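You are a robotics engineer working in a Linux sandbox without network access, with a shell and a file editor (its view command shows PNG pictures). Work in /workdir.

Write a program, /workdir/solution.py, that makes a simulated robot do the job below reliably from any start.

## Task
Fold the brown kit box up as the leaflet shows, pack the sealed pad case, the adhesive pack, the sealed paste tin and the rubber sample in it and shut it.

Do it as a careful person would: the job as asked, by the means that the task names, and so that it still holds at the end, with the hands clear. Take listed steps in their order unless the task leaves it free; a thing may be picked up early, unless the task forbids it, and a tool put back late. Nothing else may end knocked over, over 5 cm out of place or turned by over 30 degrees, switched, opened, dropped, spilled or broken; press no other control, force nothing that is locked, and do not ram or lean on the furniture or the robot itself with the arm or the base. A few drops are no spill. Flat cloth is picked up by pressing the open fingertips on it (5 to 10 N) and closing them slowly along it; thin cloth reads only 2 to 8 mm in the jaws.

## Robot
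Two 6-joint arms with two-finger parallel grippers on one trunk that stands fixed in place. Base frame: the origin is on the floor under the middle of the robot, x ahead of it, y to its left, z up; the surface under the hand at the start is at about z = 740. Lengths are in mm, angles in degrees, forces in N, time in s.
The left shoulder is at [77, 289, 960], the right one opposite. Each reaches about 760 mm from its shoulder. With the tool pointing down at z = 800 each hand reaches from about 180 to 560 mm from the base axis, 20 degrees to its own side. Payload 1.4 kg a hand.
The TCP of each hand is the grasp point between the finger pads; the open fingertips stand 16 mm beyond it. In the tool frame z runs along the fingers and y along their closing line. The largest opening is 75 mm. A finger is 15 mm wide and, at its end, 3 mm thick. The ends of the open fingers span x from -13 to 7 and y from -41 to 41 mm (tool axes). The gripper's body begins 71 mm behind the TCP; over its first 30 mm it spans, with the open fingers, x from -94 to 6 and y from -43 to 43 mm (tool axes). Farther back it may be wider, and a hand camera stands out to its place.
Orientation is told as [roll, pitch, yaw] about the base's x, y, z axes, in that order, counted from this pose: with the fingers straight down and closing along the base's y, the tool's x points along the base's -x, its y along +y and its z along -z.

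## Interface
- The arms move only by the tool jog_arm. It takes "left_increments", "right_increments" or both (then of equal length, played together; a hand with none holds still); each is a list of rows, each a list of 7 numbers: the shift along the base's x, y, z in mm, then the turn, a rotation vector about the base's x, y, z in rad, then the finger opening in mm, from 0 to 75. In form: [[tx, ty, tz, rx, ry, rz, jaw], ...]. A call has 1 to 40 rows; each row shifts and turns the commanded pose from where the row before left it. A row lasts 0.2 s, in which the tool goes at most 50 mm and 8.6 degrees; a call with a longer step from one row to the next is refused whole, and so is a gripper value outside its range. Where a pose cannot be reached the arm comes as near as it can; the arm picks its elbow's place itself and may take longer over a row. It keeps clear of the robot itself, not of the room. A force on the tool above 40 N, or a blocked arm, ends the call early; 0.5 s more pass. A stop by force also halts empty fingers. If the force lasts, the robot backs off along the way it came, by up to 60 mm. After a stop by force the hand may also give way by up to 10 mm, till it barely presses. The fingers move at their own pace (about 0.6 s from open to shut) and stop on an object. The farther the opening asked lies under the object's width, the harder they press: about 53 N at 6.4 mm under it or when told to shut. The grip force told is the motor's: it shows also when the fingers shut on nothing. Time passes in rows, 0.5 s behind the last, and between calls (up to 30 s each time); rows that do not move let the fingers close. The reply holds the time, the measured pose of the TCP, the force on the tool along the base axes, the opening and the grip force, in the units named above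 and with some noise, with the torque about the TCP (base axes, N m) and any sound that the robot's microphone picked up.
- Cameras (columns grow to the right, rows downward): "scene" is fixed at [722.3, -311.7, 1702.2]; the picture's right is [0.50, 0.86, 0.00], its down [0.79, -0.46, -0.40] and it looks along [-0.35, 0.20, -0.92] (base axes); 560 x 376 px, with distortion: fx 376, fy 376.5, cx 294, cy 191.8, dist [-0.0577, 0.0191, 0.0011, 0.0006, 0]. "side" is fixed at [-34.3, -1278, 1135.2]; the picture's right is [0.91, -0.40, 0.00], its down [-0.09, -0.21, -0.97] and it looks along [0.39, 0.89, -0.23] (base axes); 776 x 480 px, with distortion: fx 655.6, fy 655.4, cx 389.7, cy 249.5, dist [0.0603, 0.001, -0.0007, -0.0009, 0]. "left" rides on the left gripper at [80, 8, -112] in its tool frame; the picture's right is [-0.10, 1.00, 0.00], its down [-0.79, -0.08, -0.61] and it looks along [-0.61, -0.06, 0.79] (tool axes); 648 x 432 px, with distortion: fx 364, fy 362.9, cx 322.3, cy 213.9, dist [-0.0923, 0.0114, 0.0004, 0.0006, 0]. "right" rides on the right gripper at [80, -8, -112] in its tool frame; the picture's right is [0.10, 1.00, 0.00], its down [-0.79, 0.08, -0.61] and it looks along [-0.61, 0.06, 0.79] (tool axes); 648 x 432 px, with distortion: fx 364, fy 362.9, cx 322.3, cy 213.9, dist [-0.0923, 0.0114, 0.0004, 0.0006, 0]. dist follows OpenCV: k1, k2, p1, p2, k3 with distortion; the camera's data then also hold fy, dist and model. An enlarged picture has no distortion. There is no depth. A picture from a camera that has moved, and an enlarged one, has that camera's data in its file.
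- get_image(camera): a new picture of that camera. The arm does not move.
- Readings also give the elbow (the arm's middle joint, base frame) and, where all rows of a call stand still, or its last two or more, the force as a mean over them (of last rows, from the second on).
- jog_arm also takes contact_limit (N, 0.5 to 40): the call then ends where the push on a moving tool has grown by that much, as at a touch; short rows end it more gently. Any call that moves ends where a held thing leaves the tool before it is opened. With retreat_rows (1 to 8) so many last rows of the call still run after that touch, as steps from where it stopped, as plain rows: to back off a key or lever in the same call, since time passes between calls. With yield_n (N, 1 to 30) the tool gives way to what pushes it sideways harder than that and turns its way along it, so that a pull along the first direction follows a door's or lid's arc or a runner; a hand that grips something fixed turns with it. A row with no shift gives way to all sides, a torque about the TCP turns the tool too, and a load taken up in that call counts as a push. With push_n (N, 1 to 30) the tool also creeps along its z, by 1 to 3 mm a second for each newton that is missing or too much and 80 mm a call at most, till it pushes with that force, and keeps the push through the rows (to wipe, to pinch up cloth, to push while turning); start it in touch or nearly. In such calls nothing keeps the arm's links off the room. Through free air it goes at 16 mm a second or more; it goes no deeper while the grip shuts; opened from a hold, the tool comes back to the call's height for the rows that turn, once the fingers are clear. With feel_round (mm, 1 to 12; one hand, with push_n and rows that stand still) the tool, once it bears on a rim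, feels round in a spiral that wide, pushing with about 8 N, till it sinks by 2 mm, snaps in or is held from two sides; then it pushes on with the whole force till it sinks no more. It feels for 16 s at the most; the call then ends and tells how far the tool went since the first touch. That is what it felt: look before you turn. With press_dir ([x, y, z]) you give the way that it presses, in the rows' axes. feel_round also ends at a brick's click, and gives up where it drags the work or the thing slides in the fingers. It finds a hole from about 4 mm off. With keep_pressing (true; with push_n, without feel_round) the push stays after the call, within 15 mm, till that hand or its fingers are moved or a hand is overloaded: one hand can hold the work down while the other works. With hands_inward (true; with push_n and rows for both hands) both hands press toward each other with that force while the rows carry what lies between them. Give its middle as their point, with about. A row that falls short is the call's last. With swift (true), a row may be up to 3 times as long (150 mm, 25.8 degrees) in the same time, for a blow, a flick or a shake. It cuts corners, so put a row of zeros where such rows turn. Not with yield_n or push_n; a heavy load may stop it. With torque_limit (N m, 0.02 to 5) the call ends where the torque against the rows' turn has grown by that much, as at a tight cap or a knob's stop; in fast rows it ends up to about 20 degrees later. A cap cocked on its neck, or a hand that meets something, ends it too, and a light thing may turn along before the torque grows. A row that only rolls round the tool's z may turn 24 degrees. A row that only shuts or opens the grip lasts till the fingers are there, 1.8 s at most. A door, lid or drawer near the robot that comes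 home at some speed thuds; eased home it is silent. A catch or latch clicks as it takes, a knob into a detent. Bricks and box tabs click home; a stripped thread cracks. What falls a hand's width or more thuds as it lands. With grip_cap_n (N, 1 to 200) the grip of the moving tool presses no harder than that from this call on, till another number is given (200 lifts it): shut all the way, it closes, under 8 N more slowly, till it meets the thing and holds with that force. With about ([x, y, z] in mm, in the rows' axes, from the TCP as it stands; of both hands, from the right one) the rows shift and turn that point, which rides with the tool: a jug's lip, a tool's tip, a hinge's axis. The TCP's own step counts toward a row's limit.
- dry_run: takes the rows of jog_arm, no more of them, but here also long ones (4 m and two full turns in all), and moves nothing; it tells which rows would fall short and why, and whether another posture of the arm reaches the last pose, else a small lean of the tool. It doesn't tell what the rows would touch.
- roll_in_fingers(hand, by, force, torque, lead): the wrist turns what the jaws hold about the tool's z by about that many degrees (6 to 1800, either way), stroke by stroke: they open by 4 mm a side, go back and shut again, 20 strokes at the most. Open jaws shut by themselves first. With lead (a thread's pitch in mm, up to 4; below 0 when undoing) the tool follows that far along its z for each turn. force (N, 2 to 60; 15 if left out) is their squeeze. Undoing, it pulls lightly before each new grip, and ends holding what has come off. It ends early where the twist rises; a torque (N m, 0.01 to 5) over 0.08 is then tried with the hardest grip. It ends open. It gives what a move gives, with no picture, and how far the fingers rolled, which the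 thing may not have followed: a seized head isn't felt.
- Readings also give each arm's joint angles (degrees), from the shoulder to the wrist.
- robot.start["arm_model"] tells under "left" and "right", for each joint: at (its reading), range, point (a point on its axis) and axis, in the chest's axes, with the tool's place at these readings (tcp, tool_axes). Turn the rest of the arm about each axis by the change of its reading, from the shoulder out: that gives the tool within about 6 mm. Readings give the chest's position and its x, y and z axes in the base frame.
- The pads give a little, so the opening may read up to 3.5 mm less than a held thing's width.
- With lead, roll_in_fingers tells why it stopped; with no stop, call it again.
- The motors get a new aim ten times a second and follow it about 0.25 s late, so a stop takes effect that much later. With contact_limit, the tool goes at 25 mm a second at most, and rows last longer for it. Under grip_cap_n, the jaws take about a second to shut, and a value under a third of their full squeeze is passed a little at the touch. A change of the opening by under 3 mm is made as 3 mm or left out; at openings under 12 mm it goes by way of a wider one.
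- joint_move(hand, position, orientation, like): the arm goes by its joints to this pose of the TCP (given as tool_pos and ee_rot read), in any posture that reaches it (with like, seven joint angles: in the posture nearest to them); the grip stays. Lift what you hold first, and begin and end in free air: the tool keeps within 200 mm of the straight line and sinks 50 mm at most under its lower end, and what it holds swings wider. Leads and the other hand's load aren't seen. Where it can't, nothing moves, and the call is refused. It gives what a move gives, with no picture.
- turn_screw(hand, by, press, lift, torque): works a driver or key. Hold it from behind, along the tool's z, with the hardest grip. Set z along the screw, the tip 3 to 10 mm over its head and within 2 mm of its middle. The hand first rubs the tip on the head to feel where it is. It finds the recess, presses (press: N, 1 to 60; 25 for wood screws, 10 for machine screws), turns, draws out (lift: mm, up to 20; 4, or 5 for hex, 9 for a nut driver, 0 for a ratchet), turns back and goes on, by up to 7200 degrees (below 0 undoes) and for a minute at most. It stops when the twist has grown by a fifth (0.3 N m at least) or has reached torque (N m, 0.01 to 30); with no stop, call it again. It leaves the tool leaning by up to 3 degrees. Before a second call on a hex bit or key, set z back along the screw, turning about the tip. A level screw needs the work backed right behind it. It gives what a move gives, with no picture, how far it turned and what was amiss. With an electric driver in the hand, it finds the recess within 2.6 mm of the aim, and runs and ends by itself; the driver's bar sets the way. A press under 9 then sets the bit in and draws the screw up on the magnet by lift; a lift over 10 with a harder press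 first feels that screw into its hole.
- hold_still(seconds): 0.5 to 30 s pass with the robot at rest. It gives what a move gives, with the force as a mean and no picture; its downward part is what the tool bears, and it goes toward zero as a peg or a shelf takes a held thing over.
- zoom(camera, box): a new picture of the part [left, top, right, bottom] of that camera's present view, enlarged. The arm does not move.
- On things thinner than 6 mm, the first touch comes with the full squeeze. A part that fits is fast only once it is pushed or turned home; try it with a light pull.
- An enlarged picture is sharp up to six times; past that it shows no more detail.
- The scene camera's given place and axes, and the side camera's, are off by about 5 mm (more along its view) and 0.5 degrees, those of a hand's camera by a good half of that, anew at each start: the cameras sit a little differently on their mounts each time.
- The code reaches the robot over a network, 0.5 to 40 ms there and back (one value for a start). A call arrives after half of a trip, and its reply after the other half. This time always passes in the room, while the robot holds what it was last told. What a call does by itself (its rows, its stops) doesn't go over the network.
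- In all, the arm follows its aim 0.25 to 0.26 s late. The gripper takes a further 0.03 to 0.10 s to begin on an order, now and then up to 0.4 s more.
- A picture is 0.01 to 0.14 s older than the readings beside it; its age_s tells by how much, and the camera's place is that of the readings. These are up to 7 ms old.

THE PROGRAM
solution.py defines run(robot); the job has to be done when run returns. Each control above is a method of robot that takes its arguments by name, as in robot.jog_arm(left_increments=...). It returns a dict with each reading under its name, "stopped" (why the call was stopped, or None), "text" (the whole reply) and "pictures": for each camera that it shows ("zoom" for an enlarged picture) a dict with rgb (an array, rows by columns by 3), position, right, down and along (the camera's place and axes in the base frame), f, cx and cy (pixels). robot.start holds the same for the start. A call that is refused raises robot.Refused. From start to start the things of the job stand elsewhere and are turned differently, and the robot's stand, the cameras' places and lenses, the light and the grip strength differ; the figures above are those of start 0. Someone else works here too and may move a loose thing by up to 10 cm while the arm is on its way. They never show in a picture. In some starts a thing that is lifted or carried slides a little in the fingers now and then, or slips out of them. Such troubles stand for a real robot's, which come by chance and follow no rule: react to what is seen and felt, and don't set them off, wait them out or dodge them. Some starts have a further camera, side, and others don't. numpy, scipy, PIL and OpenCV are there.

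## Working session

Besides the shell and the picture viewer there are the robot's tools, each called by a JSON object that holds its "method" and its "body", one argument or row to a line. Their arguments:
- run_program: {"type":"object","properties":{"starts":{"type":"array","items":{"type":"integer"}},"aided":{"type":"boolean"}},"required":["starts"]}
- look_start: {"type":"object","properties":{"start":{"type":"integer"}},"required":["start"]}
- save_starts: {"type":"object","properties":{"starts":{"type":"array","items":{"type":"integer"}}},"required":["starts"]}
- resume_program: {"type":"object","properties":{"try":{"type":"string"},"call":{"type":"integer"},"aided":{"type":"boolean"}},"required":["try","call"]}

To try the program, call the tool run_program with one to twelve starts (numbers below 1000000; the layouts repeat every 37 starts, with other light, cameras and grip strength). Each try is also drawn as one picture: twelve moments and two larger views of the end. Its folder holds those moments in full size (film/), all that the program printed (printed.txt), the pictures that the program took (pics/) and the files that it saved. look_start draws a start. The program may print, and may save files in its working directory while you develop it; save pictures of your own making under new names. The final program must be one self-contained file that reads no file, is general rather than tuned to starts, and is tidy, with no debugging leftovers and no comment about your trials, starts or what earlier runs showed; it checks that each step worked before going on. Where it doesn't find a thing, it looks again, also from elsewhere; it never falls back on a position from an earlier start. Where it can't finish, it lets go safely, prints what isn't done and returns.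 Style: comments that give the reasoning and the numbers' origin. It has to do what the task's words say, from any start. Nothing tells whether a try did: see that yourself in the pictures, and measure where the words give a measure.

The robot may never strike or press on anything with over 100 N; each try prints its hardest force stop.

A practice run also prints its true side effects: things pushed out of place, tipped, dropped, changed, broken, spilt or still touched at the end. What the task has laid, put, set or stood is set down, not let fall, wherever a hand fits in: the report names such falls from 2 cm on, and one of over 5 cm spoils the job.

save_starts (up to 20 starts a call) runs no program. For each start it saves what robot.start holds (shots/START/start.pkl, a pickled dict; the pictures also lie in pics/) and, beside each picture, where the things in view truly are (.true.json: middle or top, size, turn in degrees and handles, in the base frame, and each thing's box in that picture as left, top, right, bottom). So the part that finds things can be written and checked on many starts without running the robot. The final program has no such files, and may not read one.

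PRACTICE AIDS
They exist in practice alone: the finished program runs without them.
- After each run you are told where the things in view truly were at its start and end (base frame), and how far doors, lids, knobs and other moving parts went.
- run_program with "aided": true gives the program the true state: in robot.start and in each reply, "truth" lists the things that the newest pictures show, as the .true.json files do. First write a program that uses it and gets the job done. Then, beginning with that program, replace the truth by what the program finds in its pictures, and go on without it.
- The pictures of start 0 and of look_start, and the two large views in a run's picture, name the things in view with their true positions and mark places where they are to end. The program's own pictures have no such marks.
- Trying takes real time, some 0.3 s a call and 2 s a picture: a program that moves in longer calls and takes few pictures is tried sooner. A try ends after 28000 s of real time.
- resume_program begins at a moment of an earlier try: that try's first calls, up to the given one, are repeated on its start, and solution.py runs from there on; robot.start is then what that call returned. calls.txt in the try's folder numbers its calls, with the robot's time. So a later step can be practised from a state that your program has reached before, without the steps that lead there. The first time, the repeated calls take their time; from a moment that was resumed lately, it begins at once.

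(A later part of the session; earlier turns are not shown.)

```bash
cd /workdir; wc -l src/*.py dev/*.py
```

```text
   172 src/1_kin.py
   106 src/2_box.py
   162 src/3_plan.py
   270 src/4a_see.py
    95 src/4b_things.py
   218 src/5_ctl.py
    76 src/6_job.py
   288 src/7_pinch.py
    60 src/8_ears.py
    71 src/9_front.py
    22 dev/cal1.py
    25 dev/cal2.py
    31 dev/cal3.py
    91 dev/ctl.py
    26 dev/dbg.py
    88 dev/dbg2.py
    36 dev/dry.py
    16 dev/e1.py
    20 dev/e10.py
    21 dev/e11.py
    24 dev/e12.py
    25 dev/e2.py
    28 dev/e3.py
     8 dev/e4.py
    22 dev/e5.py
    22 dev/e6.py
    19 dev/e7.py
    18 dev/e8.py
    23 dev/e9.py
     4 dev/ed.py
    71 dev/est.py
     7 dev/furn.py
    14 dev/g1.py
    32 dev/g2.py
    25 dev/g3.py
    12 dev/g4.py
    33 dev/h1.py
    47 dev/h2.py
    14 dev/kin.py
    49 dev/lib0.py
    11 dev/mont.py
    38 dev/off.py
    14 dev/ortho.py
    11 dev/tl.py
    96 dev/vis.py
    22 dev/x1.py
    60 dev/x10.py
    45 dev/x11.py
    65 dev/x12.py
    85 dev/x13.py
    16 dev/x2.py
    17 dev/x3.py
    19 dev/x4.py
    20 dev/x5.py
    18 dev/x6.py
    20 dev/x7.py
    21 dev/x8.py
    21 dev/x9.py
     8 dev/y1.py
     6 dev/y2.py
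    12 dev/y3.py
     6 dev/y4.py
  3022 total
```

```bash
cd /workdir; cat src/1_kin.py src/2_box.py src/3_plan.py
```

```text
"""Folds the kit box, packs the four things in it and shuts it.

Lengths are in mm, angles in degrees, forces in N, moments in N mm.
"""
from collections import namedtuple
from copy import deepcopy
from itertools import product

import cv2
import numpy as np
from scipy.optimize import least_squares
from scipy.spatial.transform import Rotation

HANDS = ('left', 'right')
SIDE = {'left': 1, 'right': -1}
OTHER = {'left': 'right', 'right': 'left'}
TABLE = 740.
EX, EY, UP = np.eye(3)


class Trouble(Exception):
    """A step that cannot be done or did not work."""


# ---------------------------------------------------------------- geometry

def sin(a):
    return np.sin(np.radians(a))


def cos(a):
    return np.cos(np.radians(a))


def atan(y, x):
    return np.degrees(np.arctan2(y, x))


def wrap(a):
    return (a + 180) % 360 - 180


def dot(a, b):
    return np.einsum('...i,...i->...', a, b)


def norm(v):
    return np.sqrt(dot(v, v))


def cross(a, b):
    return a[..., [1, 2, 0]] * b[..., [2, 0, 1]] - a[..., [2, 0, 1]] * b[..., [1, 2, 0]]


def turn(vector):
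    """Rotation matrix of a rotation vector given in degrees."""
    return Rotation.from_rotvec(vector, degrees=True).as_matrix()


def turn_of(R):
    return Rotation.from_matrix(R).as_rotvec(degrees=True)


DOWN = np.diag([-1., 1., -1.])    # tool axes at roll = pitch = yaw = 0


def tool(yaw, tilt=0., toward=0.):
    """Tool axes with the fingers leaning by `tilt` so that they point toward that azimuth."""
    return turn(tilt * np.array([sin(toward), -cos(toward), 0])) @ turn(yaw * UP) @ DOWN


# ---------------------------------------------------------------- the arms
# Link sizes follow from robot.start["arm_model"]. All poses below are those of the point
# between the fingertips, 16 mm beyond the TCP.

TIP = np.array([0, 0, 16.])
WRIST = np.array([-44, 0, -182.4])
UPPER, FORE, LINK, CRANK = 264., 252.2, 74., 13.77
Q_LOW = np.array([-148, -88, CRANK + 4, -88, -88, -118])
Q_HIGH = np.array([148, 118, 175, 88, 88, 118])


def shoulder(hand):
    return np.array([60, 300. * SIDE[hand], 960])


def ik(hand, p, R):
    """Joint angles for poses, and how much reach is left."""
    w = p + R @ WRIST - shoulder(hand)
    az = atan(w[..., 1], w[..., 0])
    e = np.stack([cos(az), sin(az), 0 * az], -1)
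    z = R[..., 2]
    pitch = atan(dot(z, e), z[..., 2]) % 360
    r, h = dot(w, e) - 20 - LINK * sin(pitch), w[..., 2] - LINK * cos(pitch)
    bend = np.degrees(np.arccos(np.clip((r * r + h * h - UPPER ** 2 - FORE ** 2) / (2 * UPPER * FORE), -1, 1)))
    j2 = atan(r, h) - atan(FORE * sin(bend), UPPER + FORE * cos(bend))
    j5 = np.degrees(np.arcsin(np.clip(dot(z, cross(UP, e)), -1, 1)))
    x0 = e * cos(pitch)[..., None] - UP * sin(pitch)[..., None]
    j6 = atan(dot(R[..., 0], cross(z, x0)), dot(R[..., 0], x0))
    q = np.stack([-SIDE[hand] * az, j2, bend + CRANK, pitch - j2 - bend - CRANK, j5, j6], -1)
    return q, UPPER + FORE - np.hypot(r, h)


def fk(hand, q):
    """Pose for joint angles, with a point on each joint's axis and that axis."""
    j1, j2, j3, j4, j5, j6 = np.moveaxis(np.asarray(q)[..., None], -2, 0)
    e = cos(j1) * EX - SIDE[hand] * sin(j1) * EY
    n = cross(UP, e)

    def along(a):
        return e * sin(a) + UP * cos(a)

    base = shoulder(hand) + 0 * e
    elbow = base + 20 * e + UPPER * along(j2)
    fourth = elbow + FORE * along(j2 + j3 - CRANK)
    wrist = fourth + LINK * along(j2 + j3 + j4)
    z = along(j2 + j3 + j4) * cos(j5) + n * sin(j5)
    x0 = along(j2 + j3 + j4 + 90)
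    x = x0 * cos(j6) + cross(z, x0) * sin(j6)
    R = np.stack([x, cross(z, x), z], -1)
    points = np.stack([base, base + 20 * e, elbow, fourth, wrist, wrist], -2)
    axes = np.stack([0 * e - SIDE[hand] * UP, n, n, n, -x0, z], -2)
    return wrist - R @ WRIST, R, points, axes


# The joints are springs with dry friction and some play (N m/rad and degrees, from comparing
# commands, readings and pictures).
STIFF = np.array([80, 80, 80, 10, 10, 10.])
DRAG_UP = np.array([.28, 1.3, .6, .7, .72, .58])
DRAG_DOWN = np.array([.3, 1.2, 1.2, .72, .72, .72])
LASH = np.array([.17, .09, .04, .07, .1, .12])
SAG = np.array([0, .04, .07, .1, .1, 0])        # degrees per N m of gravity
DROOP = np.array([0, 0, 0, .1, .1, .4])         # play that gravity takes up
MASS = np.array([0, 1.2, 1., .45, .4, .65])

# What differs from start to start, with its spread: the joints' zeros (6), the camera's place and
# turn on its mount (3 + 3), the arm's place and turn on the trunk (3 + 3).
CAL_SPREAD = np.r_[.6, .6, .6, 3.5, 3.5, 3.5, 3, 3, 3, .3, .3, .3, 14, 8, 8, .7, 1, .3]


def sag(hand, q):
    """How far gravity bends the links past the motors' readings."""
    p, R, P, A = fk(hand, q)
    centres = np.concatenate([P[..., :1, :], (P[..., 1:4, :] + P[..., 2:5, :]) / 2,
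                              (P[..., 4, :] + 20 * R[..., 2])[..., None, :], (p + R @ [-40, 0, -96])[..., None, :]], -2)
    outboard = np.triu(np.ones((6, 6))) * MASS
    lever = outboard @ centres - outboard.sum(1)[:, None] * P
    torque = 9.81e-3 * (lever[..., 0] * A[..., 1] - lever[..., 1] * A[..., 0])
    return SAG * torque + DROOP * np.tanh(torque / .05)


def play(lag):
    return -LASH * np.clip(lag / [.25, 1, .6, .6, .6, .5], -1, 1)


def true_pose(hand, q, cal):
    p, R = fk(hand, q + cal[:6])[:2]
    foot, B = shoulder(hand) - 40 * UP, turn(cal[15:])
    return foot + (p - foot) @ B.T + cal[12:15], B @ R


def link_angles(hand, p, R, cal):
    foot, B = shoulder(hand) - 40 * UP, turn(cal[15:])
    q, slack = ik(hand, foot + (p - cal[12:15] - foot) @ B, B.T @ R)
    return q - cal[:6], slack


def give(hand, q, wrench):
    """How far past q the joints must be aimed for the tip to exert this force and moment."""
    p, _, P, A = fk(hand, q)
    moment = cross(p[..., None, :] - P, wrench[..., None, :3]) + wrench[..., None, 3:]
    return np.degrees(dot(A, moment) / 1000 / STIFF)


# ---------------------------------------------------------------- the box
# Box frame: origin on the table under the floor's middle, u across the blank (away from the robot),
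# v along it toward the front wall. The outline was measured in pictures of the flat blank.

Panel = namedtuple('Panel', 'parent pivot axis outline')
CARD = 3.


def make_panels():
    def both(half):
        return half + [(-u, v) for u, v in half[::-1]]

    panels = {
        'floor': (None, (0, 0), (1, 0), both([(91.5, -86.5), (91.5, 86.5)])),
        'front': ('floor', (0, 86.5), (1, 0), both([(92.7, 86.5), (92.7, 139.5)])),
        'top': ('front', (0, 139.5), (1, 0), both([(88.9, 139.5), (88.5, 146.3)])),
        'inner': ('top', (0, 146.3), (1, 0),
                  both([(88.5, 146.3), (85.7, 196.7), (67.5, 196.7), (65.7, 199.5), (35, 199.5), (33.2, 196.7)])),
        'back': ('floor', (0, -86.5), (-1, 0), both([(91.7, -139.8), (91.7, -86.5)])),
        'lid': ('back', (0, -139.8), (-1, 0), both([(88, -302.8), (88, -139.8)])),
        'flap': ('lid', (0, -302.8), (-1, 0), both([(70.6, -347.8), (82.2, -302.8)])),
    }
    wall = [(91.5, -83.5), (144.3, -83.5), (144.3, 83.5), (91.5, 83.5)]
    ear = [(94.8, 83.3), (142.5, 83.3), (142.5, 122.7), (132.4, 142.7), (94.8, 142.7)]
    wing = [(88, -296.3), (131.8, -279), (131.8, -195.5), (123.5, -178), (114.3, -163.5), (105, -154),
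            (96, -147.5), (88, -146.5)]
    for name, s in (('near', -1), ('far', 1)):
        def mirrored(outline, t=1):
            return [(s * u, t * v) for u, v in outline][::s * t]

        panels[name] = ('floor', (s * 91.5, 0), (0, -s), mirrored(wall))
        panels[name + ' front ear'] = (name, (s * 118.6, 83.3), (1, 0), mirrored(ear))
        panels[name + ' back ear'] = (name, (s * 118.6, -83.3), (-1, 0), mirrored(ear, -1))
        panels[name + ' wing'] = ('lid', (s * 87, -237), (0, -s), mirrored(wing))
    return {name: Panel(parent, np.array([*pivot, CARD / 2]), np.array([*axis, 0.]), np.array(outline, float))
            for name, (parent, pivot, axis, outline) in panels.items()}


PANELS = make_panels()
HINGES = list(PANELS)[1:]
SLOTS = [np.array([(s * 32, 77.4), (s * 32, 82), (s * 68.7, 82), (s * 68.7, 77.4)][::s]) for s in (1, -1)]


def half_planes(outline):
    hull = cv2.convexHull(outline.astype(np.float32))[:, 0].astype(float)
    edge = np.roll(hull, -1, 0) - hull
    normal = np.c_[edge[:, 1], -edge[:, 0]] / norm(edge)[:, None]
    return normal, dot(normal, hull)


BOUNDS = {name: half_planes(panel.outline) for name, panel in PANELS.items()}


def shared(name, angle=0.):
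    return {name: angle}


class Box:
    """Where the box is (x, y, yaw) and how far each crease is folded."""

    def __init__(self, pose, angles=None):
        self.pose = np.array(pose, float)
        self.angles = dict.fromkeys(HINGES, 0.) | (angles or {})
        self.origin = np.array([*self.pose[:2], TABLE])
        self.axes = turn(self.pose[2] * UP)

    def point(self, *uvz):
        return self.origin + self.axes @ uvz

    def local(self, points):
        return (points - self.origin) @ self.axes

    def folded(self, angles):
        return Box(self.pose, self.angles | angles)

    def bend(self, name):
        return sum(self.angles[crease] for crease in shared(name))

    def frames(self):
        """For each panel the turn and shift that take its points from the flat blank to the base frame."""
        frames = {'floor': (self.axes, self.origin)}
        for name in HINGES:
            parent, pivot, axis, _ = PANELS[name]
            Rp, tp = frames[parent]
            R = Rp @ turn(np.asarray(self.angles[name], float)[..., None] * axis)
            frames[name] = R, tp + Rp @ pivot - R @ pivot
        return frames

    def crease(self, name):
        """Middle of a crease, and its axis."""
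        parent, pivot, axis, _ = PANELS[name]
        R, t = self.frames()[parent]
        return t + R @ pivot, R @ axis

    def distances(self, points):
        """For each panel, how far the points (poses x points x 3) are from it, at least."""
        out = {}
        for name, (R, t) in self.frames().items():
            flat = (points - t[..., None, :]) @ R
            normal, offset = BOUNDS[name]
            beside = (flat[..., :2] @ normal.T - offset).max(-1)
            above = np.abs(flat[..., 2] - CARD / 2) - CARD / 2
            out[name] = np.hypot(np.maximum(beside, 0), np.maximum(above, 0))
        return out


# ---------------------------------------------------------------- room for the arms

# A key pose of a hand: tip, tool axes, finger opening, and the force and moment that it exerts.
# `folds` names the creases that this move changes, with their angles at this key.
Key = namedtuple('Key', 'p R jaw wrench folds', defaults=(np.zeros(6), {}))


def wrench_at(force, lever=np.zeros(3)):
    return np.r_[force, cross(lever, force)]


def finger_balls():
    """A finger is a flat wedge: straight on the camera's side, sloping at 45 degrees on the other."""
    balls = []
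    for depth in (1.3, 6, 11, 16, 22, 28, 35, 43, 52, 64):
        r = np.interp(depth, [0, 28, 52, 64], [2.5, 7.5, 18, 24]) / 2
        back = np.interp(depth, [0, 28, 52, 64], [-7, -33, -57, -88]) + 1.4 * r
        balls += [(x, r, -depth, r) for x in np.linspace(back, 6 - r, int((6 - r - back) / max(1.6 * r, 7)) + 2)]
    return np.array(balls)


FINGER = finger_balls()
FINGERS = 2 * len(FINGER)
PALM = np.array([(x, y, -91, 14) for x in (-6, -31, -56, -81) for y in (-31, 0, 31)]
                + [(-44, 0, z, 30) for z in (-121, -151, -182, -196)]
                + [(82, 0, -131, 22), (50, 0, -134, 10), (20, 0, -134, 10)])
RADII = np.r_[FINGER[:, 3], FINGER[:, 3], PALM[:, 3], 34, 34, 34, 36, 36, np.full(8, 36)]


def arm_balls(hand, q, jaw):
    """Centres of the balls that fill the fingers, the hand and the forearm; and the joints' points."""
    p, R, P, A = fk(hand, q)
    finger = FINGER[:, :3] + jaw[:, None, None] / 2 * EY
    own = np.concatenate([finger, finger * [1, -1, 1], np.broadcast_to(PALM[:, :3], (len(q), len(PALM), 3))], 1)
    links = [P[:, 4] - 30 * A[:, 4], P[:, 4] - 58 * A[:, 4], (P[:, 4] + P[:, 3]) / 2 - 45 * A[:, 4],
             P[:, 3] - 12 * A[:, 3], P[:, 3] + 12 * A[:, 3]]
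    links += [P[:, 3] + (P[:, 2] - P[:, 3]) * t for t in np.linspace(.12, 1, 8)]
    return np.concatenate([p[:, None] + own @ np.swapaxes(R, 1, 2), np.stack(links, 1)], 1), P


# The robot's own guard is coarser than that: it keeps the two wrists' joints 150 mm apart, and the
# arms 42 mm ahead of the platform under the trunk (both found with dry_run).
GUARD_RADII = np.r_[72, 72, np.full(6, 53), 50]


def guard_balls(balls, P):
    fore = [P[:, 3] + (P[:, 2] - P[:, 3]) * t for t in np.linspace(.2, 1, 6)]
    return np.stack([P[:, 4], P[:, 3], *fore, balls[:, FINGERS + 16]], 1)


def platform_gap(balls):
    out = np.stack([balls[..., 0] - 192, np.abs(balls[..., 1]) - 424, np.abs(balls[..., 2] - 825) - 45], -1)
    return norm(np.maximum(out, 0)) + np.minimum(out.max(-1), 0) - RADII


def between(keys, step, step_turn, step_force=np.inf):
    """The keys with poses put in between, as one Key of arrays. The first key is left out."""
    p, R, jaw, wrench = (np.array([key[i] for key in keys], float) for i in range(4))
    spin = turn_of(R[1:] @ np.swapaxes(R[:-1], 1, 2))
    counts = np.ceil(np.max([norm(np.diff(p, axis=0)) / step, norm(spin) / step_turn,
                             norm(np.diff(wrench[:, :3], axis=0)) / step_force], 0) + 1e-6).astype(int)
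    i = np.repeat(np.arange(len(counts)), counts)
    t = np.concatenate([np.arange(1, n + 1) / n for n in counts])

    def blend(values):
        return (values[i].T * (1 - t) + values[i + 1].T * t).T

    names = {name for key in keys for name in key.folds}
    folds = {name: blend(np.array([key.folds.get(name, np.nan) for key in keys])) for name in names}
    return Key(blend(p), turn(spin[i] * t[:, None]) @ R[i], blend(jaw), blend(wrench), folds)


# The x of the bench's front edge and of the leaflet's foot, and the y beyond which the tube rack stands.
Bench = namedtuple('Bench', 'edge back right')


class Room:
    """What is known of the bench, and how well a move fits in it."""

    def __init__(self, arms):
        self.arms = arms
        self.box = self.bench = None
        self.things = {}
        self.why = {}

    def parked(self, hand):
        return self.arms[hand].shape(PARK[hand])

    def clutter_gap(self, balls):
        """The leaflet leans back from its foot; it is 330 mm tall and ends 580 mm to the left of the
        rack, which is 135 mm tall."""
        x, y, z = np.moveaxis(balls - TABLE * UP, -1, 0)
        leaflet = np.max([(self.bench.back - x) * cos(12) + z * sin(12), z - 330, y - self.bench.right - 580], 0)
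        rack = np.maximum(y - self.bench.right, z - 135)
        gap = np.minimum(leaflet, rack)
        for thing in self.things.values():
            gap = np.minimum(gap, thing.distance(balls))
        return gap - RADII

    def margin(self, hand, keys, touch=(), need=-np.inf, other=None, box=None):
        """The least room (mm; a joint's degree counts as 2) along the keys. The fingers may touch the
        panels named. The check stops as soon as the room is under `need`."""
        arm, path = self.arms[hand], between([keys[0], *keys], 15, 12)
        q, slack = link_angles(hand, path.p, path.R, arm.cal)
        aim = q + give(hand, q + arm.cal[:6], path.wrench)
        return self.margin_of_joints(hand, q, aim, path, touch, need, other, box, slack)

    def margin_of_joints(self, hand, q, aim, path, touch=(), need=-np.inf, other=None, box=None, slack=np.inf):
        arm, box = self.arms[hand], box or self.box
        both = np.concatenate([q, aim])
        why = self.why = {'reach': np.min(slack) - 4, 'joints': 2 * np.minimum(both - Q_LOW, Q_HIGH - both).min() - 5}
        if min(why.values()) < need:
            return min(why.values())
        aimed, P = arm_balls(hand, aim, path.jaw)
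        why['platform'] = platform_gap(aimed).min()
        why['strain'] = 112 - norm(fk(hand, aim)[0] - fk(hand, q)[0]).max()    # more counts as a blocked arm
        balls = arm.placed(arm_balls(hand, q + arm.cal[:6], path.jaw)[0])
        height = balls[..., 2] - RADII - TABLE
        why['table'] = height[:, FINGERS:].min() - 6
        why['clutter'] = self.clutter_gap(balls).min()
        if min(why.values()) < need:
            return min(why.values())
        other_balls, other_guard = other or self.arms[OTHER[hand]].shape()
        why['guard'] = (norm(guard_balls(aimed, P)[:, :, None] - other_guard) - GUARD_RADII[:, None] - GUARD_RADII).min()
        near = norm(other_balls - balls.mean((0, 1))) < norm(balls - balls.mean((0, 1))).max() + 100
        if near.any():
            why['arm'] = (norm(balls[:, ::2, None] - other_balls[near]) - RADII[::2, None] - RADII[near]).min() - 10
        folds = {name: np.where(np.isnan(a), box.angles[name], a) for name, a in path.folds.items()}
        for name, distance in box.folded(folds).distances(balls).items():
            gap = distance - RADII
            why[name] = gap[:, FINGERS:].min() - 4 if name in touch else min(gap[:, FINGERS:].min() - 4, 2 * gap.min() - 4)
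        return min(why.values())

    def places(self):
        """Poses to which the box could be slid: well on the bench, clear of leaflet and rack, and as far
        to the left as the things there allow, or part of that way."""
        frames = Box([0, 0, 0], self.box.angles).frames()
        rims = np.concatenate([MARK_PLACE[MARK_PANEL == i] @ R.T + t for i, (R, t) in enumerate(frames.values())])
        things = np.concatenate([thing.rim() for thing in self.things.values()] + [np.full((1, 3), 1e4)])
        for yaw in (0, -12, 10):
            rim = rims @ turn(yaw * UP).T
            apart = (things[:, None] - rim[rim[:, 1] > 0]).reshape(-1, 3)
            nearest = self.bench.edge + 50 + max(0, -220 * sin(yaw))
            for x in np.arange(self.bench.back - 10 - rim[:, 0].max(), max(nearest, 320), -20):
                left = min(apart[np.abs(apart[:, 0] - x) < 10, 1].min(initial=np.inf) - 5, self.bench.right + 500)
                right = self.bench.right - 10 - rim[:, 1].min()
                yield from (np.array([x, y, yaw]) for y in np.arange(left, right, -50))


def best(options, margin_of, floor=-np.inf, enough=8.):
    """Of (cost, choice) the choice with most room less its cost, and that score, if it is over `floor`.
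    Room beyond `enough` is no gain; the model is a little stout, so 4 mm less than none will do."""
    chosen, score = None, floor
    for cost, choice in sorted(options, key=lambda option: option[0]):
        if enough - cost <= score:
            break
        margin = margin_of(choice, max(min(score + cost, (score + cost) / 4), -4))
        if margin > -4 and min(margin, 4 * margin, enough) - cost > score:
            chosen, score = choice, min(margin, 4 * margin, enough) - cost
    return chosen, score
```

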